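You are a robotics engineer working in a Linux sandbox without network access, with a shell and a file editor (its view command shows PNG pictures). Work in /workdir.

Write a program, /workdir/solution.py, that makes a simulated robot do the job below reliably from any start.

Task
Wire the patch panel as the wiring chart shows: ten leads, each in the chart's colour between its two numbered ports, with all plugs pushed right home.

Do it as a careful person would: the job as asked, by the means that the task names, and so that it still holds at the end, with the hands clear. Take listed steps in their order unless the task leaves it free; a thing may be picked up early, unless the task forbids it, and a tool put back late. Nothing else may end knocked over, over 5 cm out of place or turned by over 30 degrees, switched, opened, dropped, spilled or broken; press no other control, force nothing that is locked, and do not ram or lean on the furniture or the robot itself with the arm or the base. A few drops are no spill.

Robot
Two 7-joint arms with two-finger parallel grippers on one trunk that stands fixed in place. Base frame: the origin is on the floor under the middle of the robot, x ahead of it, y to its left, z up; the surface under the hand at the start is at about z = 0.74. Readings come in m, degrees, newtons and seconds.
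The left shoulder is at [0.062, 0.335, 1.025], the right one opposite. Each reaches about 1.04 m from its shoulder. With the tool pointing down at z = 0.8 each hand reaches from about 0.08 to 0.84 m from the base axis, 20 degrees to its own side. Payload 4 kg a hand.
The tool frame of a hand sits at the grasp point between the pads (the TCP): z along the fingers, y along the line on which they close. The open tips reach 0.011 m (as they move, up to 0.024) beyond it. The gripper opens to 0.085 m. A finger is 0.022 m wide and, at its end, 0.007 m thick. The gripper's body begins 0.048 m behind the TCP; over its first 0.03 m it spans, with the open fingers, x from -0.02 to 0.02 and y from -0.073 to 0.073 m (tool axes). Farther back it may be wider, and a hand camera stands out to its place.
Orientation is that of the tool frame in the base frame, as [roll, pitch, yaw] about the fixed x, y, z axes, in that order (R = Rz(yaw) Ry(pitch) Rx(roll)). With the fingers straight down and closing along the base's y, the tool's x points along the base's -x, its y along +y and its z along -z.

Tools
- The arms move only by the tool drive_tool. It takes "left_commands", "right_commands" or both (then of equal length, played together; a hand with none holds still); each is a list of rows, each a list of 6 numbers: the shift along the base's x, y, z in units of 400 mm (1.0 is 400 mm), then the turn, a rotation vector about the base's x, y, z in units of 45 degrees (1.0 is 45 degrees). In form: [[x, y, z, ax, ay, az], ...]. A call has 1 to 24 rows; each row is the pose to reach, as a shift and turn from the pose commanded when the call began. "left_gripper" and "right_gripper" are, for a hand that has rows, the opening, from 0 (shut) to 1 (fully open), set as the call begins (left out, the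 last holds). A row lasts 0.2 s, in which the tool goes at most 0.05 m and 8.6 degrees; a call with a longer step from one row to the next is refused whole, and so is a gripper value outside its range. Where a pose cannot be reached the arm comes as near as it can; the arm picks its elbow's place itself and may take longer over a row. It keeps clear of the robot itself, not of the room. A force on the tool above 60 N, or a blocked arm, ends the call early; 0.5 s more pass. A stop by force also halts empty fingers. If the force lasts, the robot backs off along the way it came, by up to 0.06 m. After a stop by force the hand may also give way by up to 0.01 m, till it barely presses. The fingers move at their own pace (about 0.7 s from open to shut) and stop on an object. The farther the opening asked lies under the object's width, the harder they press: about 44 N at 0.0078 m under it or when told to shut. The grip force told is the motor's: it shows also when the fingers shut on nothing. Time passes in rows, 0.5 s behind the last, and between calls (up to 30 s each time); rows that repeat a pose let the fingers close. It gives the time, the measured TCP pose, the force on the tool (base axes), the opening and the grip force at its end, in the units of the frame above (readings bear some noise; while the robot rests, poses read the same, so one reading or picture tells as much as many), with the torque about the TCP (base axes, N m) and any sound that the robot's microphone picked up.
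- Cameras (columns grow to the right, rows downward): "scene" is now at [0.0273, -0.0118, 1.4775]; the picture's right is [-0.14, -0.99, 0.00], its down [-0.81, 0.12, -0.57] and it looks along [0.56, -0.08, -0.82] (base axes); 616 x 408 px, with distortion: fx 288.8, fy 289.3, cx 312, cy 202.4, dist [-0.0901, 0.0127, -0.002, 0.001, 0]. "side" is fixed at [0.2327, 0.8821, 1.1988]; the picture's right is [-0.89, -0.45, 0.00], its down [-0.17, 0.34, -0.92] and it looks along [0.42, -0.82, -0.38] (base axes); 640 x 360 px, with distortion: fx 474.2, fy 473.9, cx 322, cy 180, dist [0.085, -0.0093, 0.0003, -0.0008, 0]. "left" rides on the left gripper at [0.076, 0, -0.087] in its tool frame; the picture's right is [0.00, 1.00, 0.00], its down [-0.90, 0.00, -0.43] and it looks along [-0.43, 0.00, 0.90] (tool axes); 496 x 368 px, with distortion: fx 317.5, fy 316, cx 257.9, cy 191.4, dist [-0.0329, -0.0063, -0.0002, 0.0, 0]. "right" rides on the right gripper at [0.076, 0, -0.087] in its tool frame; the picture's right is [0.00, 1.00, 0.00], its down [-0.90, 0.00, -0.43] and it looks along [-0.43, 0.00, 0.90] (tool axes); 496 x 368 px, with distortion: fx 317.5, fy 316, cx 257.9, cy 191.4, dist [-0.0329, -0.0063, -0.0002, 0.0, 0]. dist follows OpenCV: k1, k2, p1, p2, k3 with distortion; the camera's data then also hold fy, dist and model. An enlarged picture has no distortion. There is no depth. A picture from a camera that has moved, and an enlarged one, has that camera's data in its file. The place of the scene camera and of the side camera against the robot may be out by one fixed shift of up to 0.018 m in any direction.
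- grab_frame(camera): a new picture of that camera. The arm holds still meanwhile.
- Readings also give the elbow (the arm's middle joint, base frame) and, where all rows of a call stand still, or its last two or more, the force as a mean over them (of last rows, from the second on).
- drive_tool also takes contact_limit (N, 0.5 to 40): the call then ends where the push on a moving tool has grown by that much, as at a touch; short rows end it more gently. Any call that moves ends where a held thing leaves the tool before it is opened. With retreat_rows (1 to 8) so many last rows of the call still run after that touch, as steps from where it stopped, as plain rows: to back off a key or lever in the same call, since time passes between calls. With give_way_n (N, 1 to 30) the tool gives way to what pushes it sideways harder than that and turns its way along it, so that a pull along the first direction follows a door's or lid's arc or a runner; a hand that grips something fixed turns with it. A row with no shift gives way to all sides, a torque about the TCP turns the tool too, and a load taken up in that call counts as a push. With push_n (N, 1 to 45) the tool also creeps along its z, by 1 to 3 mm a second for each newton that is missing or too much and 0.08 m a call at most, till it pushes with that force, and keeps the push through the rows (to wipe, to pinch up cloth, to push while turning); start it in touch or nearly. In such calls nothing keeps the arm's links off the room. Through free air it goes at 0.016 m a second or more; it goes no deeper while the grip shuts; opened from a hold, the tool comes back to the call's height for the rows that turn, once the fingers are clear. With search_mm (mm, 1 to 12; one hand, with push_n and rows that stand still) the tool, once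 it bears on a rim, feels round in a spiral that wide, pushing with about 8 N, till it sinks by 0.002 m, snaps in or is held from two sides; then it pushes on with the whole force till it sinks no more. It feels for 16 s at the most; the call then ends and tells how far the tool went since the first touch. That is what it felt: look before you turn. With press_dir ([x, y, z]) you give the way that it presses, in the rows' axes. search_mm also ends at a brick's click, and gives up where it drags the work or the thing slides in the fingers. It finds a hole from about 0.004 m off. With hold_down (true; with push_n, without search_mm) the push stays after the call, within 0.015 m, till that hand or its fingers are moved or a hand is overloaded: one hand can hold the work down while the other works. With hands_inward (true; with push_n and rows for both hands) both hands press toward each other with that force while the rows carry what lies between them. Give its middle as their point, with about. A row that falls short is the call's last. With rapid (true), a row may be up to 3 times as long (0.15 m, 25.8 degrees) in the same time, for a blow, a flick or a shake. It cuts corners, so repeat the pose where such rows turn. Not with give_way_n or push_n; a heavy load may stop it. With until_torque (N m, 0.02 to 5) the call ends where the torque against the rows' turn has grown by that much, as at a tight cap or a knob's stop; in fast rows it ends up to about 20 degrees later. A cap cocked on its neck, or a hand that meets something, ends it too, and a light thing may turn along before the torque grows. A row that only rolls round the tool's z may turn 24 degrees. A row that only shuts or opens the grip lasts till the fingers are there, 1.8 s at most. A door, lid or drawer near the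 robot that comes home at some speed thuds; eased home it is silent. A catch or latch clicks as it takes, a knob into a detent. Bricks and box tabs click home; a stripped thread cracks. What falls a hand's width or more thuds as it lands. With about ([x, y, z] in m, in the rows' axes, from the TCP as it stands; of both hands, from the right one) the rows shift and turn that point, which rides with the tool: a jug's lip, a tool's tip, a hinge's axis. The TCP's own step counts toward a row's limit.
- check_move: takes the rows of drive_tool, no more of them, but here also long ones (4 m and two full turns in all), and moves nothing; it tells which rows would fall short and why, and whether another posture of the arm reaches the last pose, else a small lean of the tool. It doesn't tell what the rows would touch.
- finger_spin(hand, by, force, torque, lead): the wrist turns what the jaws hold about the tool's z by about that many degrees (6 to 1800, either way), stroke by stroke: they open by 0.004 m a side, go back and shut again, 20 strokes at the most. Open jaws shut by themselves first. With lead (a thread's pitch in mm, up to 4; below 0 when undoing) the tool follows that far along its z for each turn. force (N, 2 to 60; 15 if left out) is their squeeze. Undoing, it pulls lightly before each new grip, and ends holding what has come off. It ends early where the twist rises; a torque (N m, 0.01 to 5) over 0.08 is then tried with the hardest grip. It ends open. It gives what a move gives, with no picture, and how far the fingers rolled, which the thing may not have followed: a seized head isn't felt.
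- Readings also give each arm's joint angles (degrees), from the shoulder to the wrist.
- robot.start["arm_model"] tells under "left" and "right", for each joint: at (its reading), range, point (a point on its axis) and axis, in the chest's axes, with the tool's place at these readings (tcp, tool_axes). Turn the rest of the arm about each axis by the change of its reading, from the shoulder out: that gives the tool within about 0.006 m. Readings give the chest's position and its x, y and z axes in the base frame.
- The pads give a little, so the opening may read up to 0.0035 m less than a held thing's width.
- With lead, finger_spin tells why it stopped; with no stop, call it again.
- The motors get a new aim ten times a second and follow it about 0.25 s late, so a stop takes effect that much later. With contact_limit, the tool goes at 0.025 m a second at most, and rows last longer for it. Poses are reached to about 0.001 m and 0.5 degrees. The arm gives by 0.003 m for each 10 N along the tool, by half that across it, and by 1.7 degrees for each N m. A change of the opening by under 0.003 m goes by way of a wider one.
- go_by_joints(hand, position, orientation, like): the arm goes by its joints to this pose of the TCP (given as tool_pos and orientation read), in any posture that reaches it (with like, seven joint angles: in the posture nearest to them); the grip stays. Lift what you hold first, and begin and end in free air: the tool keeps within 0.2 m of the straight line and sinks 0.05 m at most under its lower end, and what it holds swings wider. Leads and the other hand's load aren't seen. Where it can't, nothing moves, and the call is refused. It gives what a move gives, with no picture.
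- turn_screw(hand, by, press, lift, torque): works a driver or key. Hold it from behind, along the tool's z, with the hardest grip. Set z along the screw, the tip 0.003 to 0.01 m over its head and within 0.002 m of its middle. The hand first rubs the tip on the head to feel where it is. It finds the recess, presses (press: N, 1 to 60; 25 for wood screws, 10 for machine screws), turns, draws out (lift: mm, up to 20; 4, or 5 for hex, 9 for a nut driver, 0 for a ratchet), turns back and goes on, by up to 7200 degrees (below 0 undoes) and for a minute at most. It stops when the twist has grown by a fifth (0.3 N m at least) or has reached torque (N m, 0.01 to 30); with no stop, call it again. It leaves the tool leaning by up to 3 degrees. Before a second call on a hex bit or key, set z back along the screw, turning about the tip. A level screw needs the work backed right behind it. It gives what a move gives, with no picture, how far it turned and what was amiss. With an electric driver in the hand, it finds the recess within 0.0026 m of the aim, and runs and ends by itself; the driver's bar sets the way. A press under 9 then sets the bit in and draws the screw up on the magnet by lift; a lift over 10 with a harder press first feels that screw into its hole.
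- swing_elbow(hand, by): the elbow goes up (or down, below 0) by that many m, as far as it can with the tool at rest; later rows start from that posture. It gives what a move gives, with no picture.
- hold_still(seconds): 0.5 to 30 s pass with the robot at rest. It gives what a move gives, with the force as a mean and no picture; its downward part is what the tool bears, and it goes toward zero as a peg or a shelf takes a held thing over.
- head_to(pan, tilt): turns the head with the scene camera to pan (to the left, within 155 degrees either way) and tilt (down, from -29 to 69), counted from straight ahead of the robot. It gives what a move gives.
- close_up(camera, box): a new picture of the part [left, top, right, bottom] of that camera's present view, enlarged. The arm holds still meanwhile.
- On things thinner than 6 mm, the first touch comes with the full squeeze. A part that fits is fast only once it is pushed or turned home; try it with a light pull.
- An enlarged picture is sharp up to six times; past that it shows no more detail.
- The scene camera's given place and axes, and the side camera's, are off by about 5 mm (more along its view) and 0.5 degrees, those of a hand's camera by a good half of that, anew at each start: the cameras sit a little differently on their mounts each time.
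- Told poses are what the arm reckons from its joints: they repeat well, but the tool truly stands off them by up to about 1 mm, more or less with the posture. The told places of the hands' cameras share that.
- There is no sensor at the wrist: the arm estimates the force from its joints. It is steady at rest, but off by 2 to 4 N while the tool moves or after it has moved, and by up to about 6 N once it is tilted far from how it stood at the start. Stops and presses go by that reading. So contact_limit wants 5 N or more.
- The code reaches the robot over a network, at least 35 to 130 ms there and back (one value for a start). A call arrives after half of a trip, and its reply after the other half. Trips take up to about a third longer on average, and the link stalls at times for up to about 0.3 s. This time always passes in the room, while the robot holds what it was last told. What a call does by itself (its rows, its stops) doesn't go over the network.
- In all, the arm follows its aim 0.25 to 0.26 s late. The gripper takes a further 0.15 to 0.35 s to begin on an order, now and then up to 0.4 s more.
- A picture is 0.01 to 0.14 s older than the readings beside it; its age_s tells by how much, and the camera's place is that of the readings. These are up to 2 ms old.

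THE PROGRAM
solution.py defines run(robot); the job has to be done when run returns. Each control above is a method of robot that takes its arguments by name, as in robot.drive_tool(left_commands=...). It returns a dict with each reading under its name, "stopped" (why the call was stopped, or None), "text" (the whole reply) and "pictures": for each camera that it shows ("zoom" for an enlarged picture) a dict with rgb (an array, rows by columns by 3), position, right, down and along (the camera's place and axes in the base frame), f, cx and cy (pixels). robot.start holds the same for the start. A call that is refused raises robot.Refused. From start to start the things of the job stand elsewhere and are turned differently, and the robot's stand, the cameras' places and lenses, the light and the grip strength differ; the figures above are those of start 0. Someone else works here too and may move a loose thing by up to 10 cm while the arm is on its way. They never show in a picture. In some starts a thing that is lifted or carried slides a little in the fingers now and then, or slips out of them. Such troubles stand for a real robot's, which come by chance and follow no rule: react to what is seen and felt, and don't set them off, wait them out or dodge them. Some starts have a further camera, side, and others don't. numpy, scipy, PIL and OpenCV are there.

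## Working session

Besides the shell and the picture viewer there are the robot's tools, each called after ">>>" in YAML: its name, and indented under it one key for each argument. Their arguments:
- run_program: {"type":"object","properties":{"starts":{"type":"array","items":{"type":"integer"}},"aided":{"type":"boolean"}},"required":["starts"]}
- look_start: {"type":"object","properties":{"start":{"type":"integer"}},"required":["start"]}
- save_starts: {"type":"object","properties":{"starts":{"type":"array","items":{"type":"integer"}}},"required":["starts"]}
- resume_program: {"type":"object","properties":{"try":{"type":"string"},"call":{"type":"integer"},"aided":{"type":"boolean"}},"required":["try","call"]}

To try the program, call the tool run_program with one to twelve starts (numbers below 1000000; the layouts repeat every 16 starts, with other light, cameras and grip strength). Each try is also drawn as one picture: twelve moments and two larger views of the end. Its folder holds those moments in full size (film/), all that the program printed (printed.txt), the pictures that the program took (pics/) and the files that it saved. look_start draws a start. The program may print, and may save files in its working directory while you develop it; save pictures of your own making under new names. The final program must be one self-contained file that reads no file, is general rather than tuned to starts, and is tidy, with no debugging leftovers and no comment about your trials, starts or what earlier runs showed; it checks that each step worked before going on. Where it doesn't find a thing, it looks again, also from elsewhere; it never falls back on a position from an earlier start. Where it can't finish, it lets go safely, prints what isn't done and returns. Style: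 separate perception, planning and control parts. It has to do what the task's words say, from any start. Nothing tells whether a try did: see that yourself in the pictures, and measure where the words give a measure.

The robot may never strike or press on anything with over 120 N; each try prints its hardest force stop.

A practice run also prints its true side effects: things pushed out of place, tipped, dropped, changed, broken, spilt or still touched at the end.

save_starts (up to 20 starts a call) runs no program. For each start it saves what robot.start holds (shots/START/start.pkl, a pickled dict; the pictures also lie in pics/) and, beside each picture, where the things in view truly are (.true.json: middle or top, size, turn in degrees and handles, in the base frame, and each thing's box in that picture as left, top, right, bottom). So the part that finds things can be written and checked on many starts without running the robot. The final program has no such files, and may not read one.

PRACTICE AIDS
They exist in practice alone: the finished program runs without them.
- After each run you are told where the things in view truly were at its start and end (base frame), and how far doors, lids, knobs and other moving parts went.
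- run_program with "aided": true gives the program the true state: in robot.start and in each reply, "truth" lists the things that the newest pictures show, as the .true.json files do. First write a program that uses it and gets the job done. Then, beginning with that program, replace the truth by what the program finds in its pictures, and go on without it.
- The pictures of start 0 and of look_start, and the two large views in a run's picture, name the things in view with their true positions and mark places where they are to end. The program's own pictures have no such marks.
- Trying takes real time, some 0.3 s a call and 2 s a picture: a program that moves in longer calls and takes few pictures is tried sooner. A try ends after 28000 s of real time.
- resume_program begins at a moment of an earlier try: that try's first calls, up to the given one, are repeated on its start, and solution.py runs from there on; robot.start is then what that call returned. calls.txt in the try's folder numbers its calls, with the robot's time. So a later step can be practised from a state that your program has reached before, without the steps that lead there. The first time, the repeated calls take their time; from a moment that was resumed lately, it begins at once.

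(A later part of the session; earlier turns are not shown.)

>>> run_program:
  starts: [128,129,131,133,134,136,139,142]
  aided: true

```text
start 128: the program ran to its end; ended at 2580 s after 1583 calls; force stops 0; side effects: pp blue1 lead b on the floor; picture: runs/020_start128/film.png
truly, at the start (base frame, m): red patch lead middle [0.598, -0.266, 0.743]; red plug middle [0.744, -0.276, 0.746], turned -97.0 degrees; red plug middle [0.454, -0.24, 0.746], turned -97.0 degrees; blue patch lead middle [0.638, 0.359, 0.743]; blue plug middle [0.781, 0.387, 0.746], turned -76.0 degrees; blue plug middle [0.498, 0.316, 0.746], turned -76.0 degrees; yellow patch lead middle [0.577, -0.495, 0.743]; yellow plug middle [0.723, -0.488, 0.746], turned -91.0 degrees; yellow plug middle [0.431, -0.485, 0.746], turned -91.0 degrees; black patch lead middle [0.597, 0.213, 0.743]; black plug middle [0.743, 0.215, 0.746], turned -86.0 degrees; black plug middle [0.452, 0.194, 0.746], turned -86.0 degrees; green patch lead middle [0.542, -0.364, 0.744]; green plug middle [0.662, -0.299, 0.746], turned -47.0 degrees; green plug middle [0.403, -0.351, 0.746], turned -103.0 degrees; red patch lead middle [0.649, 0.433, 0.743]
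truly, at the end (base frame, m): red patch lead middle [0.568, -0.034, 0.834]; red plug middle [0.533, -0.036, 0.797], turned 118.0 degrees; red plug middle [0.623, -0.068, 0.797], turned -39.0 degrees; blue patch lead middle [0.072, 0.232, 0.05]; blue plug middle [0.128, 0.176, 0.05], turned -167.0 degrees; blue plug middle [0.113, 0.229, 0.023], turned 73.0 degrees; yellow patch lead middle [0.589, 0.035, 0.842]; yellow plug middle [0.623, 0.092, 0.797], turned 72.0 degrees; yellow plug middle [0.533, 0.06, 0.797], turned -176.0 degrees; black patch lead middle [0.588, -0.004, 0.83]; black plug middle [0.533, 0.028, 0.797], turned 61.0 degrees; black plug middle [0.623, 0.028, 0.797], turned -164.0 degrees; green patch lead middle [0.576, -0.126, 0.849]; green plug middle [0.533, -0.164, 0.797], turned 142.0 degrees; green plug middle [0.623, -0.164, 0.797], turned -30.0 degrees; red patch lead middle [0.591, 0.104, 0.852]
green lead, TESTER 7 to FIXTURE 6: the arm was stopped (injected drop)
red lead, TESTER 8 to FIXTURE 7: the plug would not go home in TESTER 8
red lead, TESTER 8 to FIXTURE 7: the free plug cannot be taken where it lies, so the lead is laid anew
blue lead, TESTER 10 to FIXTURE 9: the arm was stopped (injected drop)
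blue lead, TESTER 10 to FIXTURE 9: the fingers did not get down to the plug
green lead, TESTER 11 to FIXTURE 11: the free plug cannot be taken where it lies, so the lead is laid anew
green lead, TESTER 11 to FIXTURE 11: the free plug cannot be taken where it lies, so the lead is laid anew
green lead, TESTER 11 to FIXTURE 11: the free plug cannot be taken where it lies, so the lead is laid anew
blue lead, TESTER 2 to FIXTURE 3: no loose blue lead was found
blue lead, TESTER 2 to FIXTURE 3: no loose blue lead was found
blue lead, TESTER 2 to FIXTURE 3: no loose blue lead was found
blue lead, TESTER 2 to FIXTURE 3: no loose blue lead was found
blue lead, TESTER 2 to FIXTURE 3: no loose blue lead was found
blue lead, TESTER 2 to FIXTURE 3: no loose blue lead was found
blue lead, TESTER 2 to FIXTURE 3: no loose blue lead was found
blue lead, TESTER 2 to FIXTURE 3: no loose blue lead was found
blue lead, TESTER 2 to FIXTURE 3: no loose blue lead was found
blue lead, TESTER 2 to FIXTURE 3: no loose blue lead was found
blue lead, TESTER 2 to FIXTURE 3: no loose blue lead was found
blue lead, TESTER 2 to FIXTURE 3: no loose blue lead was found
Not done: blue lead, TESTER 2 to FIXTURE 3.
end 2580.4 calls 1583 filled 18

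start 129: the program ran to its end; ended at 1192 s after 750 calls; force stops 0; side effects: none; picture: runs/020_start129/film.png
truly, at the start (base frame, m): red patch lead middle [0.553, -0.12, 0.743]; red plug middle [0.699, -0.122, 0.746], turned -94.0 degrees; red plug middle [0.408, -0.101, 0.746], turned -94.0 degrees; blue patch lead middle [0.622, 0.474, 0.743]; blue plug middle [0.767, 0.456, 0.746], turned -94.0 degrees; blue plug middle [0.476, 0.475, 0.746], turned -94.0 degrees; yellow patch lead middle [0.595, -0.334, 0.743]; yellow plug middle [0.74, -0.32, 0.746], turned -88.0 degrees; yellow plug middle [0.449, -0.332, 0.746], turned -88.0 degrees; black patch lead middle [0.557, 0.364, 0.743]; black plug middle [0.704, 0.36, 0.746], turned -88.0 degrees; black plug middle [0.412, 0.351, 0.746], turned -88.0 degrees; green patch lead middle [0.588, -0.223, 0.743]; green plug middle [0.734, -0.216, 0.746], turned -90.0 degrees; green plug middle [0.442, -0.215, 0.746], turned -90.0 degrees; red patch lead middle [0.659, 0.575, 0.743]
truly, at the end (base frame, m): red patch lead middle [0.584, 0.131, 0.857]; red plug middle [0.533, 0.114, 0.797], turned 176.0 degrees; red plug middle [0.623, 0.082, 0.797], turned -19.0 degrees; blue patch lead middle [0.592, 0.075, 0.842]; blue plug middle [0.623, 0.018, 0.797], turned 120.0 degrees; blue plug middle [0.533, 0.05, 0.797], turned -41.0 degrees; yellow patch lead middle [0.568, -0.011, 0.847]; yellow plug middle [0.623, -0.046, 0.797], turned 70.0 degrees; yellow plug middle [0.533, -0.046, 0.797], turned 99.0 degrees; black patch lead middle [0.585, 0.139, 0.835]; black plug middle [0.533, 0.178, 0.797], turned 72.0 degrees; black plug middle [0.623, 0.178, 0.797], turned -163.0 degrees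; green patch lead middle [0.558, 0.065, 0.838]; green plug middle [0.488, 0.118, 0.764], turned 69.0 degrees; green plug middle [0.623, -0.014, 0.798], turned -9.0 degrees; red patch lead middle [0.577, 0.257, 0.847]
black lead, TESTER 9 to FIXTURE 8: the arm was stopped (injected drop)
yellow lead, TESTER 12 to FIXTURE 12: the arm was stopped (injected drop)
yellow lead, TESTER 12 to FIXTURE 12: the right arm was stopped (stopped (right hand): the arm was blocked)
blue lead, TESTER 2 to FIXTURE 3: the arm was stopped (injected drop)
red lead, TESTER 1 to FIXTURE 2: the arm was stopped (injected drop)
All ten leads are wired and pushed home.
end 1192.5 calls 750 filled 20

start 131: the program ran to its end; ended at 1146 s after 721 calls; force stops 0; side effects: none; picture: runs/020_start131/film.png
truly, at the start (base frame, m): red patch lead middle [0.518, -0.152, 0.743]; red plug middle [0.662, -0.176, 0.746], turned -102.0 degrees; red plug middle [0.381, -0.104, 0.746], turned -109.0 degrees; blue patch lead middle [0.563, 0.426, 0.743]; blue plug middle [0.708, 0.409, 0.746], turned -93.0 degrees; blue plug middle [0.417, 0.426, 0.746], turned -93.0 degrees; yellow patch lead middle [0.554, -0.352, 0.743]; yellow plug middle [0.7, -0.355, 0.746], turned -94.0 degrees; yellow plug middle [0.409, -0.333, 0.746], turned -94.0 degrees; black patch lead middle [0.584, 0.348, 0.743]; black plug middle [0.729, 0.335, 0.746], turned -92.0 degrees; black plug middle [0.438, 0.34, 0.746], turned -87.0 degrees; green patch lead middle [0.605, -0.278, 0.743]; green plug middle [0.751, -0.264, 0.746], turned -88.0 degrees; green plug middle [0.459, -0.276, 0.746], turned -88.0 degrees; red patch lead middle [0.581, 0.549, 0.743]
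truly, at the end (base frame, m): red patch lead middle [0.518, 0.074, 0.829]; red plug middle [0.483, 0.064, 0.797], turned 150.0 degrees; red plug middle [0.573, 0.032, 0.797], turned 8.0 degrees; blue patch lead middle [0.533, 0.027, 0.837]; blue plug middle [0.573, -0.032, 0.797], turned 122.0 degrees; blue plug middle [0.483, 0.0, 0.797], turned -4.0 degrees; yellow patch lead middle [0.531, -0.055, 0.846]; yellow plug middle [0.483, -0.096, 0.797], turned 118.0 degrees; yellow plug middle [0.573, -0.096, 0.797], turned -23.0 degrees; black patch lead middle [0.523, 0.096, 0.844]; black plug middle [0.573, 0.128, 0.797], turned 123.0 degrees; black plug middle [0.483, 0.128, 0.797], turned 57.0 degrees; green patch lead middle [0.533, -0.026, 0.852]; green plug middle [0.483, -0.064, 0.797], turned 125.0 degrees; green plug middle [0.573, -0.064, 0.797], turned -22.0 degrees; red patch lead middle [0.539, 0.204, 0.853]
red lead, TESTER 8 to FIXTURE 7: the arm was stopped (injected drop)
yellow lead, TESTER 12 to FIXTURE 12: the arm was stopped (injected drop)
black lead, TESTER 5 to FIXTURE 5: the arm was stopped (injected drop)
All ten leads are wired and pushed home.
end 1146.4 calls 721 filled 20

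start 133: the program ran to its end; ended at 1362 s after 841 calls; force stops 0; side effects: none; picture: runs/020_start133/film.png
truly, at the start (base frame, m): red patch lead middle [0.558, -0.136, 0.743]; red plug middle [0.704, -0.127, 0.746], turned -90.0 degrees; red plug middle [0.412, -0.128, 0.746], turned -90.0 degrees; blue patch lead middle [0.515, 0.48, 0.743]; blue plug middle [0.661, 0.47, 0.746], turned -91.0 degrees; blue plug middle [0.369, 0.474, 0.746], turned -91.0 degrees; yellow patch lead middle [0.571, -0.321, 0.743]; yellow plug middle [0.717, -0.323, 0.746], turned -94.0 degrees; yellow plug middle [0.426, -0.303, 0.746], turned -94.0 degrees; black patch lead middle [0.523, 0.383, 0.743]; black plug middle [0.669, 0.391, 0.746], turned -84.0 degrees; black plug middle [0.379, 0.358, 0.746], turned -83.0 degrees; green patch lead middle [0.595, -0.251, 0.743]; green plug middle [0.738, -0.281, 0.746], turned -104.0 degrees; green plug middle [0.454, -0.21, 0.746], turned -99.0 degrees; red patch lead middle [0.593, 0.569, 0.743]
truly, at the end (base frame, m): red patch lead middle [0.534, 0.132, 0.857]; red plug middle [0.483, 0.114, 0.797], turned 179.0 degrees; red plug middle [0.573, 0.082, 0.797], turned -23.0 degrees; blue patch lead middle [0.543, 0.222, 0.85]; blue plug middle [0.483, 0.242, 0.797], turned 63.0 degrees; blue plug middle [0.573, 0.274, 0.797], turned -162.0 degrees; yellow patch lead middle [0.539, 0.185, 0.842]; yellow plug middle [0.573, 0.242, 0.797], turned 71.0 degrees; yellow plug middle [0.483, 0.21, 0.797], turned -180.0 degrees; black patch lead middle [0.535, 0.138, 0.834]; black plug middle [0.483, 0.178, 0.797], turned 77.0 degrees; black plug middle [0.573, 0.178, 0.797], turned -161.0 degrees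; green patch lead middle [0.529, 0.028, 0.842]; green plug middle [0.483, -0.014, 0.797], turned 105.0 degrees; green plug middle [0.573, -0.014, 0.797], turned -18.0 degrees; red patch lead middle [0.54, 0.253, 0.852]
black lead, TESTER 9 to FIXTURE 8: the arm was stopped (injected drop)
green lead, TESTER 11 to FIXTURE 11: the arm was stopped (injected drop)
green lead, TESTER 11 to FIXTURE 11: the free plug cannot be taken where it lies, so the lead is laid anew
yellow lead, TESTER 12 to FIXTURE 12: the arm was stopped (injected drop)
black lead, TESTER 5 to FIXTURE 5: the arm was stopped (injected drop)
black lead, TESTER 5 to FIXTURE 5: the free plug cannot be taken where it lies, so the lead is laid anew
red lead, TESTER 1 to FIXTURE 2: the free plug cannot be taken where it lies, so the lead is laid anew
All ten leads are wired and pushed home.
end 1362.0 calls 841 filled 20

start 134: the program ran to its end; ended at 1102 s after 725 calls; force stops 0; side effects: none; picture: runs/020_start134/film.png
truly, at the start (base frame, m): red patch lead middle [0.579, -0.26, 0.743]; red plug middle [0.724, -0.273, 0.746], turned -98.0 degrees; red plug middle [0.436, -0.23, 0.746], turned -98.0 degrees; blue patch lead middle [0.557, 0.316, 0.743]; blue plug middle [0.703, 0.309, 0.746], turned -90.0 degrees; blue plug middle [0.411, 0.307, 0.746], turned -90.0 degrees; yellow patch lead middle [0.62, -0.474, 0.743]; yellow plug middle [0.764, -0.451, 0.746], turned -84.0 degrees; yellow plug middle [0.474, -0.481, 0.746], turned -84.0 degrees; black patch lead middle [0.572, 0.214, 0.743]; black plug middle [0.718, 0.22, 0.746], turned -85.0 degrees; black plug middle [0.428, 0.192, 0.746], turned -85.0 degrees; green patch lead middle [0.576, -0.36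, 0.743]; green plug middle [0.722, -0.355, 0.746], turned -92.0 degrees; green plug middle [0.431, -0.347, 0.746], turned -92.0 degrees; red patch lead middle [0.574, 0.43, 0.743]
truly, at the end (base frame, m): red patch lead middle [0.587, -0.018, 0.855]; red plug middle [0.533, -0.036, 0.797], turned 163.0 degrees; red plug middle [0.623, -0.068, 0.797], turned -22.0 degrees; blue patch lead middle [0.593, -0.077, 0.844]; blue plug middle [0.623, -0.132, 0.797], turned 117.0 degrees; blue plug middle [0.533, -0.1, 0.797], turned -47.0 degrees; yellow patch lead middle [0.584, -0.156, 0.849]; yellow plug middle [0.533, -0.196, 0.797], turned 116.0 degrees; yellow plug middle [0.623, -0.196, 0.797], turned -20.0 degrees; black patch lead middle [0.584, -0.012, 0.839]; black plug middle [0.533, 0.028, 0.797], turned 69.0 degrees; black plug middle [0.623, 0.028, 0.797], turned -162.0 degrees; green patch lead middle [0.582, -0.126, 0.853]; green plug middle [0.533, -0.164, 0.797], turned 133.0 degrees; green plug middle [0.623, -0.164, 0.797], turned -18.0 degrees; red patch lead middle [0.591, 0.103, 0.848]
green lead, TESTER 7 to FIXTURE 6: the arm was stopped (injected drop)
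green lead, TESTER 11 to FIXTURE 11: the arm was stopped (injected drop)
yellow lead, TESTER 12 to FIXTURE 12: the arm was stopped (injected drop)
yellow lead, TESTER 3 to FIXTURE 4: the arm was stopped (injected drop)
red lead, TESTER 1 to FIXTURE 2: the arm was stopped (injected drop)
All ten leads are wired and pushed home.
end 1102.1 calls 725 filled 20

start 136: the program ran to its end; ended at 2279 s after 1331 calls; force stops 0; side effects: pp red2 lead a on the floor; pp red2 lead b on the floor; picture: runs/020_start136/film.png
truly, at the start (base frame, m): red patch lead middle [0.526, -0.072, 0.743]; red plug middle [0.672, -0.068, 0.746], turned -92.0 degrees; red plug middle [0.381, -0.058, 0.746], turned -92.0 degrees; blue patch lead middle [0.526, 0.52, 0.743]; blue plug middle [0.672, 0.516, 0.746], turned -88.0 degrees; blue plug middle [0.38, 0.508, 0.746], turned -88.0 degrees; yellow patch lead middle [0.573, -0.253, 0.743]; yellow plug middle [0.719, -0.246, 0.746], turned -90.0 degrees; yellow plug middle [0.427, -0.244, 0.746], turned -90.0 degrees; black patch lead middle [0.514, 0.429, 0.743]; black plug middle [0.66, 0.439, 0.746], turned -83.0 degrees; black plug middle [0.37, 0.403, 0.746], turned -83.0 degrees; green patch lead middle [0.54, -0.164, 0.743]; green plug middle [0.685, -0.147, 0.746], turned -87.0 degrees; green plug middle [0.393, -0.164, 0.746], turned -87.0 degrees; red patch lead middle [0.525, 0.641, 0.743]
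truly, at the end (base frame, m): red patch lead middle [0.534, 0.18, 0.822]; red plug middle [0.483, 0.164, 0.797], turned 130.0 degrees; red plug middle [0.573, 0.132, 0.797], turned -18.0 degrees; blue patch lead middle [0.54, 0.125, 0.842]; blue plug middle [0.573, 0.068, 0.797], turned 125.0 degrees; blue plug middle [0.483, 0.1, 0.797], turned -43.0 degrees; yellow patch lead middle [0.534, 0.242, 0.819]; yellow plug middle [0.573, 0.292, 0.797], turned 73.0 degrees; yellow plug middle [0.483, 0.26, 0.797], turned 170.0 degrees; black patch lead middle [0.54, 0.219, 0.82]; black plug middle [0.573, 0.228, 0.797], turned 127.0 degrees; black plug middle [0.483, 0.228, 0.797], turned -45.0 degrees; green patch lead middle [0.534, 0.074, 0.854]; green plug middle [0.483, 0.036, 0.797], turned 120.0 degrees; green plug middle [0.573, 0.036, 0.797], turned -17.0 degrees; red patch lead middle [0.392, 0.137, 0.005]
blue lead, TESTER 10 to FIXTURE 9: the arm was stopped (injected drop)
black lead, TESTER 5 to FIXTURE 5: the arm was stopped (injected drop)
red lead, TESTER 1 to FIXTURE 2: the arm was stopped (injected drop)
red lead, TESTER 1 to FIXTURE 2: no loose red lead was found
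red lead, TESTER 1 to FIXTURE 2: no loose red lead was found
red lead, TESTER 1 to FIXTURE 2: no loose red lead was found
red lead, TESTER 1 to FIXTURE 2: no loose red lead was found
red lead, TESTER 1 to FIXTURE 2: no loose red lead was found
red lead, TESTER 1 to FIXTURE 2: no loose red lead was found
red lead, TESTER 1 to FIXTURE 2: no loose red lead was found
red lead, TESTER 1 to FIXTURE 2: no loose red lead was found
red lead, TESTER 1 to FIXTURE 2: no loose red lead was found
red lead, TESTER 1 to FIXTURE 2: no loose red lead was found
red lead, TESTER 1 to FIXTURE 2: no loose red lead was found
Not done: red lead, TESTER 1 to FIXTURE 2.
end 2279.4 calls 1331 filled 18

start 139: the program ran to its end; ended at 2177 s after 1234 calls; force stops 0; side effects: none; picture: runs/020_start139/film.png
truly, at the start (base frame, m): red patch lead middle [0.443, -0.216, 0.743]; red plug middle [0.589, -0.227, 0.746], turned -98.0 degrees; red plug middle [0.3, -0.188, 0.746], turned -98.0 degrees; blue patch lead middle [0.494, 0.379, 0.743]; blue plug middle [0.64, 0.369, 0.746], turned -91.0 degrees; blue plug middle [0.348, 0.373, 0.746], turned -91.0 degrees; yellow patch lead middle [0.509, -0.446, 0.743]; yellow plug middle [0.651, -0.41, 0.746], turned -79.0 degrees; yellow plug middle [0.364, -0.466, 0.746], turned -79.0 degrees; black patch lead middle [0.554, 0.316, 0.743]; black plug middle [0.699, 0.333, 0.746], turned -80.0 degrees; black plug middle [0.411, 0.282, 0.746], turned -80.0 degrees; green patch lead middle [0.551, -0.323, 0.743]; green plug middle [0.697, -0.332, 0.746], turned -96.0 degrees; green plug middle [0.407, -0.297, 0.746], turned -97.0 degrees; red patch lead middle [0.477, 0.505, 0.743]
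truly, at the end (base frame, m): red patch lead middle [0.468, 0.016, 0.82]; red plug middle [0.433, 0.014, 0.797], turned 159.0 degrees; red plug middle [0.523, -0.018, 0.797], turned -23.0 degrees; blue patch lead middle [0.495, 0.123, 0.85]; blue plug middle [0.433, 0.142, 0.8], turned 103.0 degrees; blue plug middle [0.523, 0.174, 0.797], turned -165.0 degrees; yellow patch lead middle [0.483, -0.105, 0.848]; yellow plug middle [0.433, -0.146, 0.797], turned 123.0 degrees; yellow plug middle [0.523, -0.146, 0.797], turned -21.0 degrees; black patch lead middle [0.471, 0.043, 0.842]; black plug middle [0.433, 0.078, 0.797], turned 59.0 degrees; black plug middle [0.523, 0.078, 0.797], turned -169.0 degrees; green patch lead middle [0.474, -0.081, 0.845]; green plug middle [0.523, -0.114, 0.797], turned 20.0 degrees; green plug middle [0.433, -0.114, 0.797], turned 115.0 degrees; red patch lead middle [0.483, 0.179, 0.818]
red lead, TESTER 8 to FIXTURE 7: the free plug cannot be taken where it lies, so the lead is laid anew
red lead, TESTER 8 to FIXTURE 7: the free plug cannot be taken where it lies, so the lead is laid anew
red lead, TESTER 8 to FIXTURE 7: the free plug cannot be taken where it lies, so the lead is laid anew
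black lead, TESTER 9 to FIXTURE 8: the arm was stopped (injected drop)
black lead, TESTER 9 to FIXTURE 8: the free plug cannot be taken where it lies, so the lead is laid anew
green lead, TESTER 11 to FIXTURE 11: the arm was stopped (injected drop)
black lead, TESTER 5 to FIXTURE 5: the free plug cannot be taken where it lies, so the lead is laid anew
yellow lead, TESTER 3 to FIXTURE 4: the arm was stopped (injected drop)
yellow lead, TESTER 3 to FIXTURE 4: the free plug cannot be taken where it lies, so the lead is laid anew
yellow lead, TESTER 3 to FIXTURE 4: the free plug cannot be taken where it lies, so the lead is laid anew
yellow lead, TESTER 3 to FIXTURE 4: the free plug cannot be taken where it lies, so the lead is laid anew
yellow lead, TESTER 3 to FIXTURE 4: the free plug cannot be taken where it lies, so the lead is laid anew
yellow lead, TESTER 3 to FIXTURE 4: the free plug cannot be taken where it lies, so the lead is laid anew
yellow lead, TESTER 3 to FIXTURE 4: the free plug cannot be taken where it lies, so the lead is laid anew
yellow lead, TESTER 3 to FIXTURE 4: the free plug cannot be taken where it lies, so the lead is laid anew
yellow lead, TESTER 3 to FIXTURE 4: the free plug cannot be taken where it lies, so the lead is laid anew
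yellow lead, TESTER 3 to FIXTURE 4: the free plug cannot be taken where it lies, so the lead is laid anew
yellow lead, TESTER 3 to FIXTURE 4: the free plug cannot be taken where it lies, so the lead is laid anew
blue lead, TESTER 2 to FIXTURE 3: the plug would not go home in FIXTURE 3
red lead, TESTER 1 to FIXTURE 2: the arm was stopped (injected drop)
Not done: yellow lead, TESTER 3 to FIXTURE 4.
end 2177.2 calls 1234 filled 19

start 142: the program ran to its end; ended at 1285 s after 794 calls; force stops 0; side effects: none; picture: runs/020_start142/film.png
truly, at the start (base frame, m): red patch lead middle [0.537, -0.079, 0.743]; red plug middle [0.683, -0.072, 0.746], turned -91.0 degrees; red plug middle [0.391, -0.069, 0.746], turned -91.0 degrees; blue patch lead middle [0.641, 0.504, 0.743]; blue plug middle [0.786, 0.482, 0.746], turned -95.0 degrees; blue plug middle [0.495, 0.51, 0.746], turned -95.0 degrees; yellow patch lead middle [0.557, -0.282, 0.743]; yellow plug middle [0.699, -0.25, 0.746], turned -81.0 degrees; yellow plug middle [0.411, -0.298, 0.746], turned -81.0 degrees; black patch lead middle [0.605, 0.405, 0.744]; black plug middle [0.751, 0.407, 0.746], turned -86.0 degrees; black plug middle [0.46, 0.385, 0.746], turned -85.0 degrees; green patch lead middle [0.577, -0.17, 0.743]; green plug middle [0.724, -0.167, 0.746], turned -92.0 degrees; green plug middle [0.432, -0.157, 0.746], turned -92.0 degrees; red patch lead middle [0.623, 0.65, 0.743]
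truly, at the end (base frame, m): red patch lead middle [0.576, 0.181, 0.847]; red plug middle [0.623, 0.132, 0.797], turned 49.0 degrees; red plug middle [0.533, 0.164, 0.797], turned 109.0 degrees; blue patch lead middle [0.592, 0.272, 0.85]; blue plug middle [0.533, 0.292, 0.797], turned 64.0 degrees; blue plug middle [0.623, 0.324, 0.797], turned -164.0 degrees; yellow patch lead middle [0.565, 0.039, 0.852]; yellow plug middle [0.533, 0.004, 0.797], turned 147.0 degrees; yellow plug middle [0.623, 0.004, 0.797], turned 70.0 degrees; black patch lead middle [0.584, 0.188, 0.836]; black plug middle [0.533, 0.228, 0.797], turned 64.0 degrees; black plug middle [0.623, 0.228, 0.797], turned -162.0 degrees; green patch lead middle [0.582, 0.075, 0.852]; green plug middle [0.533, 0.036, 0.797], turned 122.0 degrees; green plug middle [0.623, 0.036, 0.797], turned -16.0 degrees; red patch lead middle [0.59, 0.302, 0.852]
green lead, TESTER 7 to FIXTURE 6: the free plug cannot be taken where it lies, so the lead is laid anew
green lead, TESTER 7 to FIXTURE 6: the free plug cannot be taken where it lies, so the lead is laid anew
red lead, TESTER 8 to FIXTURE 7: the arm was stopped (injected drop)
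blue lead, TESTER 10 to FIXTURE 9: the arm was stopped (injected drop)
yellow lead, TESTER 12 to FIXTURE 12: the arm was stopped (injected drop)
yellow lead, TESTER 3 to FIXTURE 4: the arm was stopped (injected drop)
All ten leads are wired and pushed home.
end 1284.5 calls 794 filled 20
```

```bash
cd /workdir; grep -h -e FAULT -e "pop" runs/020_start1{28,29,36,39}/log.txt | cut -c1-200; echo; awk '/WIRE right yellow/{f=1} /WIRE left black/{f=0} f' runs/020_start129/log.txt | cut -c1-210 | sed -n '18,75p'
```

```text
[43 101s] FAULT drop in ['advance', 'start_link', 'plug_first_end'] at [0.4141 0.0844 1.0077]
[188 331s] FAULT anew
[193 337s]   . drive r [0.6192, -0.0874, 0.831] F [-0.2, -1.3, -1.9] w 0.0119 q [-36, 80, -66, 91, 10, 27, 82]  {'heard': 'pop'}
[345 574s] FAULT drop in ['advance', 'start_link', 'lift'] at [ 0.4157 -0.123   1.0663]
[472 786s] FAULT anew
[477 792s]   . drive r [0.6198, -0.1863, 0.8315] F [-1.7, -0.8, -1.3] w 0.0119 q [-49, 97, -89, 88, 46, 48, 62]  {'heard': 'pop'}
[492 819s] FAULT anew
[497 825s]   . drive r [0.6187, -0.1845, 0.8319] F [-1.4, -1.1, -0.3] w 0.0119 q [-48, 95, -86, 88, 42, 46, 65]  {'heard': 'pop'}
[512 852s] FAULT anew
[517 858s]   . drive r [0.6195, -0.1838, 0.8314] F [-0.6, -0.6, -0.8] w 0.0119 q [-48, 94, -85, 87, 39, 45, 68]  {'heard': 'pop'}
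[181 302s] FAULT drop in ['advance', 'finish_link', 'insert'] at [0.5284 0.06   0.8372]
[374 598s] FAULT drop in ['start_link', 'plug_first_end', 'insert'] at [ 0.5548 -0.1447  0.8623]
[383 613s]   . drive r [0.4789, 0.0228, 0.9013] F [2.7, -0.5, 0.8] w 0.0281 q [22, 42, -40, 83, 38, 64, -63]  {'stopped': 'stopped in row 2 (right hand): the arm was blocked; the commanded pose is now
[610 974s] FAULT drop in ['start_link', 'plug_first_end', 'insert'] at [0.6113 0.3479 0.8303]
[685 1092s] FAULT drop in ['start_link', 'plug_first_end', 'insert'] at [0.5565 0.4055 0.8621]
[221 374s] FAULT drop in ['take_lead', 'stage', 'lift'] at [0.3799 0.5457 0.9728]
[425 701s] FAULT drop in ['advance', 'start_link', 'plug_first_end'] at [0.3904 0.3398 0.9649]
[661 1083s] FAULT drop in ['advance', 'start_link', 'plug_first_end'] at [0.3755 0.4702 1.0612]
[109 208s] FAULT anew
[114 214s]   . drive r [0.5195, -0.0387, 0.8313] F [0.7, 0.0, -0.3] w 0.012 q [-40, 101, -90, 112, 87, 34, 15]  {'heard': 'pop'}
[130 246s] FAULT anew
[135 253s]   . drive r [0.5202, -0.04, 0.8302] F [0.8, -1.2, 1.2] w 0.012 q [-40, 98, -84, 111, 79, 26, 22]  {'heard': 'pop'}
[150 281s] FAULT anew
[155 288s]   . drive r [0.5196, -0.0382, 0.8308] F [0.7, 0.0, 0.4] w 0.012 q [-40, 94, -81, 112, 80, 21, 19]  {'heard': 'pop'}
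[241 429s] FAULT drop in ['advance', 'finish_link', 'insert'] at [ 0.3692 -0.053   0.8527]
[267 475s]   . drive r [0.5196, -0.0712, 0.8303] F [1.0, 0.2, -0.2] w 0.012 q [-37, 73, -55, 112, -53, 16, 146]  {'heard': 'pop'}
[418 733s] FAULT drop in ['advance', 'start_link', 'plug_first_end'] at [ 0.3886 -0.2186  0.9131]
[563 963s] FAULT anew
[568 970s]   . drive l [0.5193, 0.0975, 0.83] F [-1.8, 1.4, -1.2] w 0.012 q [-49, 107, -94, 111, 78, 40, 30]  {'heard': 'pop'}
[672 1153s] FAULT drop in ['start_link', 'plug_first_end', 'insert'] at [0.4736 0.2377 0.8455]
[720 1238s]   . drive l [0.5192, 0.1618, 0.8306] F [-1.9, 1.2, -2.9] w 0.012 q [-46, 69, -52, 109, -32, 27, 127]  {'heard': 'pop'}
[751 1301s]   . drive l [0.519, 0.1614, 0.8313] F [-1.9, 0.9, -1.3] w 0.012 q [-47, 69, -53, 110, -30, 26, 126]  {'heard': 'pop'}
[782 1363s]   . drive l [0.5189, 0.1616, 0.831] F [-2.0, 0.8, -1.8] w 0.012 q [-46, 69, -51, 110, -34, 28, 130]  {'heard': 'pop'}
[813 1426s]   . drive l [0.5195, 0.1623, 0.831] F [-2.4, 0.9, -0.7] w 0.012 q [-46, 69, -51, 109, -35, 28, 131]  {'heard': 'pop'}
[844 1488s]   . drive l [0.5193, 0.1628, 0.8302] F [-2.6, 0.7, -0.3] w 0.012 q [-47, 70, -51, 109, -36, 29, 132]  {'heard': 'pop'}
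[875 1551s]   . drive l [0.5191, 0.1622, 0.8298] F [-1.9, 1.0, -1.0] w 0.012 q [-46, 70, -50, 109, -37, 30, 134]  {'heard': 'pop'}
[906 1614s]   . drive l [0.5196, 0.1614, 0.8299] F [-1.7, 1.1, -1.8] w 0.012 q [-47, 71, -51, 109, -37, 28, 134]  {'heard': 'pop'}
[937 1676s]   . drive l [0.519, 0.1622, 0.83] F [-2.2, 2.2, -1.4] w 0.0116 q [-46, 69, -50, 109, -37, 30, 134]  {'heard': 'pop'}
[968 1738s]   . drive l [0.5189, 0.1621, 0.8301] F [-0.3, 1.6, -1.6] w 0.0116 q [-46, 70, -50, 109, -37, 29, 134]  {'heard': 'pop'}
[999 1802s]   . drive l [0.5196, 0.1618, 0.8299] F [-1.3, 1.5, -1.2] w 0.0116 q [-47, 71, -51, 109, -36, 29, 133]  {'heard': 'pop'}
[1087 1939s]   . drive l [0.4295, 0.1597, 0.8305] F [-1.5, 1.9, -1.3] w 0.012 q [-63, 94, -79, 126, 66, 26, 39]  {'heard': 'pop'}
[1154 2051s] FAULT drop in ['start_link', 'plug_first_end', 'insert'] at [0.5122 0.2796 0.8323]

[372 595s]   . drive r [0.4156, -0.1656, 1.0086] F [1.0, 3.1, 0.8] w 0.012 q [-64, 75, -106, 122, 43, 42, 55]  
[373 598s]   . drive r [0.5353, -0.1475, 0.8783] F [2.3, 1.5, 0.3] w 0.012 q [-52, 90, -89, 105, 50, 40, 60]  
[374 598s]   . drive r [0.5548, -0.1447, 0.8623] F [1.5, 1.1, -0.3] w 0.012 q [-50, 91, -87, 102, 49, 38, 57]  
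[374 598s] FAULT drop in ['start_link', 'plug_first_end', 'insert'] at [ 0.5548 -0.1447  0.8623]
[375 600s]   . drive r [0.5549, -0.1447, 0.8625] F [1.1, 0.9, -0.5] w 0.0295 q [-50, 91, -87, 102, 49, 38, 57] {'right_gripper': 0.3529411764705882} 
[376 601s]   . drive r [0.5549, -0.1448, 0.8625] F [1.1, 0.7, -0.5] w 0.0 q [-50, 91, -87, 102, 49, 38, 57] {'right_gripper': 0.0} 
[377 601s] PRINT yellow lead, TESTER 12 to FIXTURE 12: the arm was stopped (injected drop)
[378 602s]   . drive r [0.5549, -0.1448, 0.8625] F [1.1, 0.7, -0.5] w 0.0281 q [-50, 91, -87, 102, 49, 38, 57] {'right_gripper': 0.32941176470588235} 
[379 604s]   . drive r [0.5492, -0.1803, 0.9025] F [2.6, 1.9, 0.4] w 0.0281 q [-54, 88, -91, 102, 44, 44, 58]  
[380 604s]   . drive r [0.5494, -0.1796, 0.9104] F [2.6, 1.6, -1.1] w 0.0281 q [-54, 87, -92, 102, 44, 45, 58]  
[381 611s]   . go_by r [0.4826, 0.0295, 0.8851] F [14.5, -4.6, -13.3] w 0.0281 q [23, 44, -39, 85, 42, 60, -67]  {'stopped': 'stopped (right hand): the arm was blocked; the commanded pose is now the measured on
[381 611s] PRINT yellow lead, TESTER 12 to FIXTURE 12: the right arm was stopped (stopped (right hand): the arm was blocked)
[382 612s]   . drive r [0.4823, 0.0293, 0.8847] F [14.3, -3.3, -15.6] w 0.0281 q [23, 44, -39, 85, 42, 61, -68] {'right_gripper': 0.32941176470588235} {'stops so far': 1}
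[383 613s]   . drive r [0.4789, 0.0228, 0.9013] F [2.7, -0.5, 0.8] w 0.0281 q [22, 42, -40, 83, 38, 64, -63]  {'stopped': 'stopped in row 2 (right hand): the arm was blocked; the commanded pose is now the measu
[384 615s]   . drive r [0.4066, 0.0683, 0.9782] F [1.1, 0.4, -0.4] w 0.0281 q [30, 35, -41, 80, 33, 72, -75] {'right_gripper': 0.32941176470588235} {'stops so far': 2}
[385 616s]   . drive r [0.409, 0.0684, 0.98] F [1.1, 2.1, 0.4] w 0.0281 q [29, 35, -41, 81, 33, 70, -76]  {'stops so far': 2}
[386 616s] plugs yellow [([0.429, -0.075], -180, 1.23)]
[387 618s]   . go_by r [0.3976, -0.1048, 0.9105] F [1.8, 1.4, 0.0] w 0.0281 q [-5, 34, -58, 105, 33, 60, -66]  {'stops so far': 2}
[388 620s]   . drive r [0.3973, -0.1042, 0.8437] F [1.8, 1.9, 0.6] w 0.0281 q [0, 40, -50, 110, 40, 50, -71]  {'stops so far': 2}
[389 620s] plugs yellow [([0.428, -0.07], -150, 1.24)]
[390 621s]   . drive r [0.3976, -0.0446, 0.8439] F [2.5, 0.0, -1.0] w 0.0281 q [9, 43, -49, 103, 40, 54, -76]  {'stops so far': 2}
[391 621s] plugs yellow [([0.428, -0.072], -170, 1.21)]
[391 621s] measure_lying_plug yellow [ 0.4309 -0.0706  0.7549] az -163 pitch 31 low -0.6 score 0.88 truth-est [1.7218 0.1574 0.1386] cpu 0.9
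[391 621s] obstructed False
[392 624s]   . drive r [0.4298, -0.0713, 0.8287] F [1.3, 0.9, 0.4] w 0.0281 q [3, 47, -52, 102, 46, 54, -58] {'right_gripper': 0.32941176470588235} {'stops so far': 2}
[393 625s]   . drive r [0.4293, -0.0711, 0.7918] F [2.2, 1.0, -0.7] w 0.0281 q [5, 50, -48, 104, 49, 49, -61]  {'stops so far': 2}
[394 626s]   . drive r [0.43, -0.071, 0.7788] F [2.3, 1.1, 0.1] w 0.0281 q [5, 51, -48, 104, 51, 48, -62] {'contact_limit': 9.0} {'stops so far': 2}
[395 627s]   . drive r [0.43, -0.0709, 0.7789] F [2.0, 0.8, 0.1] w 0.012 q [5, 51, -48, 104, 51, 48, -62] {'right_gripper': 0.0} {'stops so far': 2}
[396 630s]   . drive r [0.4429, -0.0633, 1.0662] F [2.6, 1.5, -0.8] w 0.012 q [3, 37, -63, 69, 29, 95, -42]  {'stops so far': 2}
[397 634s]   . go_by r [0.4264, -0.0215, 1.066] F [2.2, 0.0, -1.6] w 0.0115 q [17, 33, -46, 67, 25, 94, 11]  {'stops so far': 2}
[398 638s]   . drive r [0.4149, -0.1656, 1.0084] F [0.1, 0.4, -0.6] w 0.0115 q [-68, 54, -87, 122, -2, 33, 101]  {'stops so far': 2}
[399 640s]   . drive r [0.535, -0.1478, 0.8782] F [1.7, 1.1, -0.5] w 0.0115 q [-49, 72, -68, 105, 2, 29, 101]  {'stops so far': 2}
[400 641s]   . drive r [0.5739, -0.1426, 0.8461] F [1.1, 1.6, -1.9] w 0.0115 q [-44, 74, -63, 100, -2, 28, 94]  {'stops so far': 2}
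[401 641s] measure_held_plug yellow score 2.60 dtip ax -0.0 n -0.2 y -0.2 rot -0.9 truth-est [0.6589 0.5347 0.1714] cpu 0.1
[402 644s]   . drive r [0.6187, -0.0677, 0.8304] F [2.8, 0.3, 0.0] w 0.0115 q [-33, 78, -63, 91, -2, 24, 92]  {'stops so far': 2}
[403 645s]   . drive r [0.6186, -0.068, 0.8189] F [1.7, -0.4, 3.5] w 0.0115 q [-33, 80, -62, 91, -1, 24, 93] {'contact_limit': 9.0} {'stops so far': 2}
[403 645s] entered 1 12 [-0.2  0.1 -5.1]
[404 647s]   . drive r [0.6188, -0.068, 0.8091] F [-1.1, -2.0, 18.4] w 0.0115 q [-33, 82, -63, 90, 0, 24, 94] {'push_n': 26.0} {'heard': 'snap', 'stops so far': 2}
[405 648s]   . drive r [0.6188, -0.068, 0.809] F [2.3, 0.8, 0.3] w 0.0204 q [-33, 82, -63, 90, 0, 24, 94] {'right_gripper': 0.24705882352941178} {'stops so far': 2}
[406 650s]   . drive r [0.6115, -0.1119, 0.8362] F [2.1, 1.0, 0.6] w 0.0204 q [-38, 78, -63, 92, -1, 28, 93] {'right_gripper': 0.24705882352941178} {'stops so far': 2}
[407 650s]   . drive r [0.6117, -0.1113, 0.8477] F [2.1, 0.3, 0.8] w 0.0204 q [-39, 77, -64, 93, -1, 29, 93]  {'stops so far': 2}
[408 650s] seating_gap yellow 0.3 truth-est [ 0.5293  0.6172 -0.2095] cpu 0.0
[409 652s]   . drive r [0.6054, -0.1465, 0.9116] F [1.2, 1.1, -0.3] w 0.0204 q [-44, 70, -67, 93, -3, 36, 90]  {'stops so far': 2}
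[410 659s]   . go_by r [0.3995, -0.1033, 0.9098] F [1.5, 0.7, -0.2] w 0.0204 q [-12, 31, -64, 114, 42, 48, -39]  {'stops so far': 2}
[411 660s]   . drive r [0.3989, -0.1031, 0.8607] F [0.5, 0.2, -0.1] w 0.0276 q [-7, 35, -57, 118, 50, 41, -46] {'right_gripper': 0.32941176470588235} {'stops so far': 2}
[412 660s] plugs yellow [([0.447, -0.072], 120, 1.25)]
[413 661s]   . drive r [0.399, -0.1034, 0.9103] F [0.0, 0.7, -0.9] w 0.0276 q [-12, 31, -64, 114, 42, 48, -39]  {'stops so far': 2}
[414 667s]   . go_by r [0.4886, -0.0846, 0.9103] F [2.0, 0.6, 0.2] w 0.0276 q [-1, 44, -54, 88, 37, 68, 60]  {'stops so far': 2}
[415 668s]   . drive r [0.4889, -0.0836, 0.8438] F [2.6, 0.1, 0.8] w 0.0276 q [1, 48, -50, 92, 42, 60, 56]  {'stops so far': 2}
[416 668s] plugs yellow [([0.448, -0.075], 120, 1.25)]
[417 670s]   . drive r [0.4373, -0.1144, 0.844] F [3.3, 1.3, 0.5] w 0.0276 q [-3, 43, -51, 104, 41, 54, 53]  {'stops so far': 2}
[418 670s] plugs yellow [([0.449, -0.075], 130, 1.24)]
[418 670s] measure_lying_plug yellow [ 0.4476 -0.0727  0.7515] az 123 pitch 19 low 1.2 score 0.88 truth-est [ 0.3751  1.1314 -0.9013] cpu 0.8
[418 670s] obstructed False
[419 672s]   . drive r [0.4375, -0.1145, 0.9105] F [1.8, -0.1, -0.8] w 0.0276 q [-6, 37, -56, 99, 35, 62, 58]  {'stops so far': 2}
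[420 681s]   . go_by r [0.4496, -0.0764, 0.91] F [0.3, -0.5, -1.6] w 0.0276 q [-7, 42, -55, 94, 25, 60, -109]  {'stops so far': 2}
[421 682s]   . drive r [0.4492, -0.0763, 0.825] F [1.7, -0.4, -1.1] w 0.0276 q [-4, 48, -49, 99, 31, 49, -112] {'right_gripper': 0.32941176470588235} {'stops so far': 2}
[422 684s]   . drive r [0.4495, -0.0759, 0.7888] F [2.5, 0.6, -0.9] w 0.0276 q [-3, 52, -47, 100, 34, 45, -114]  {'stops so far': 2}
```

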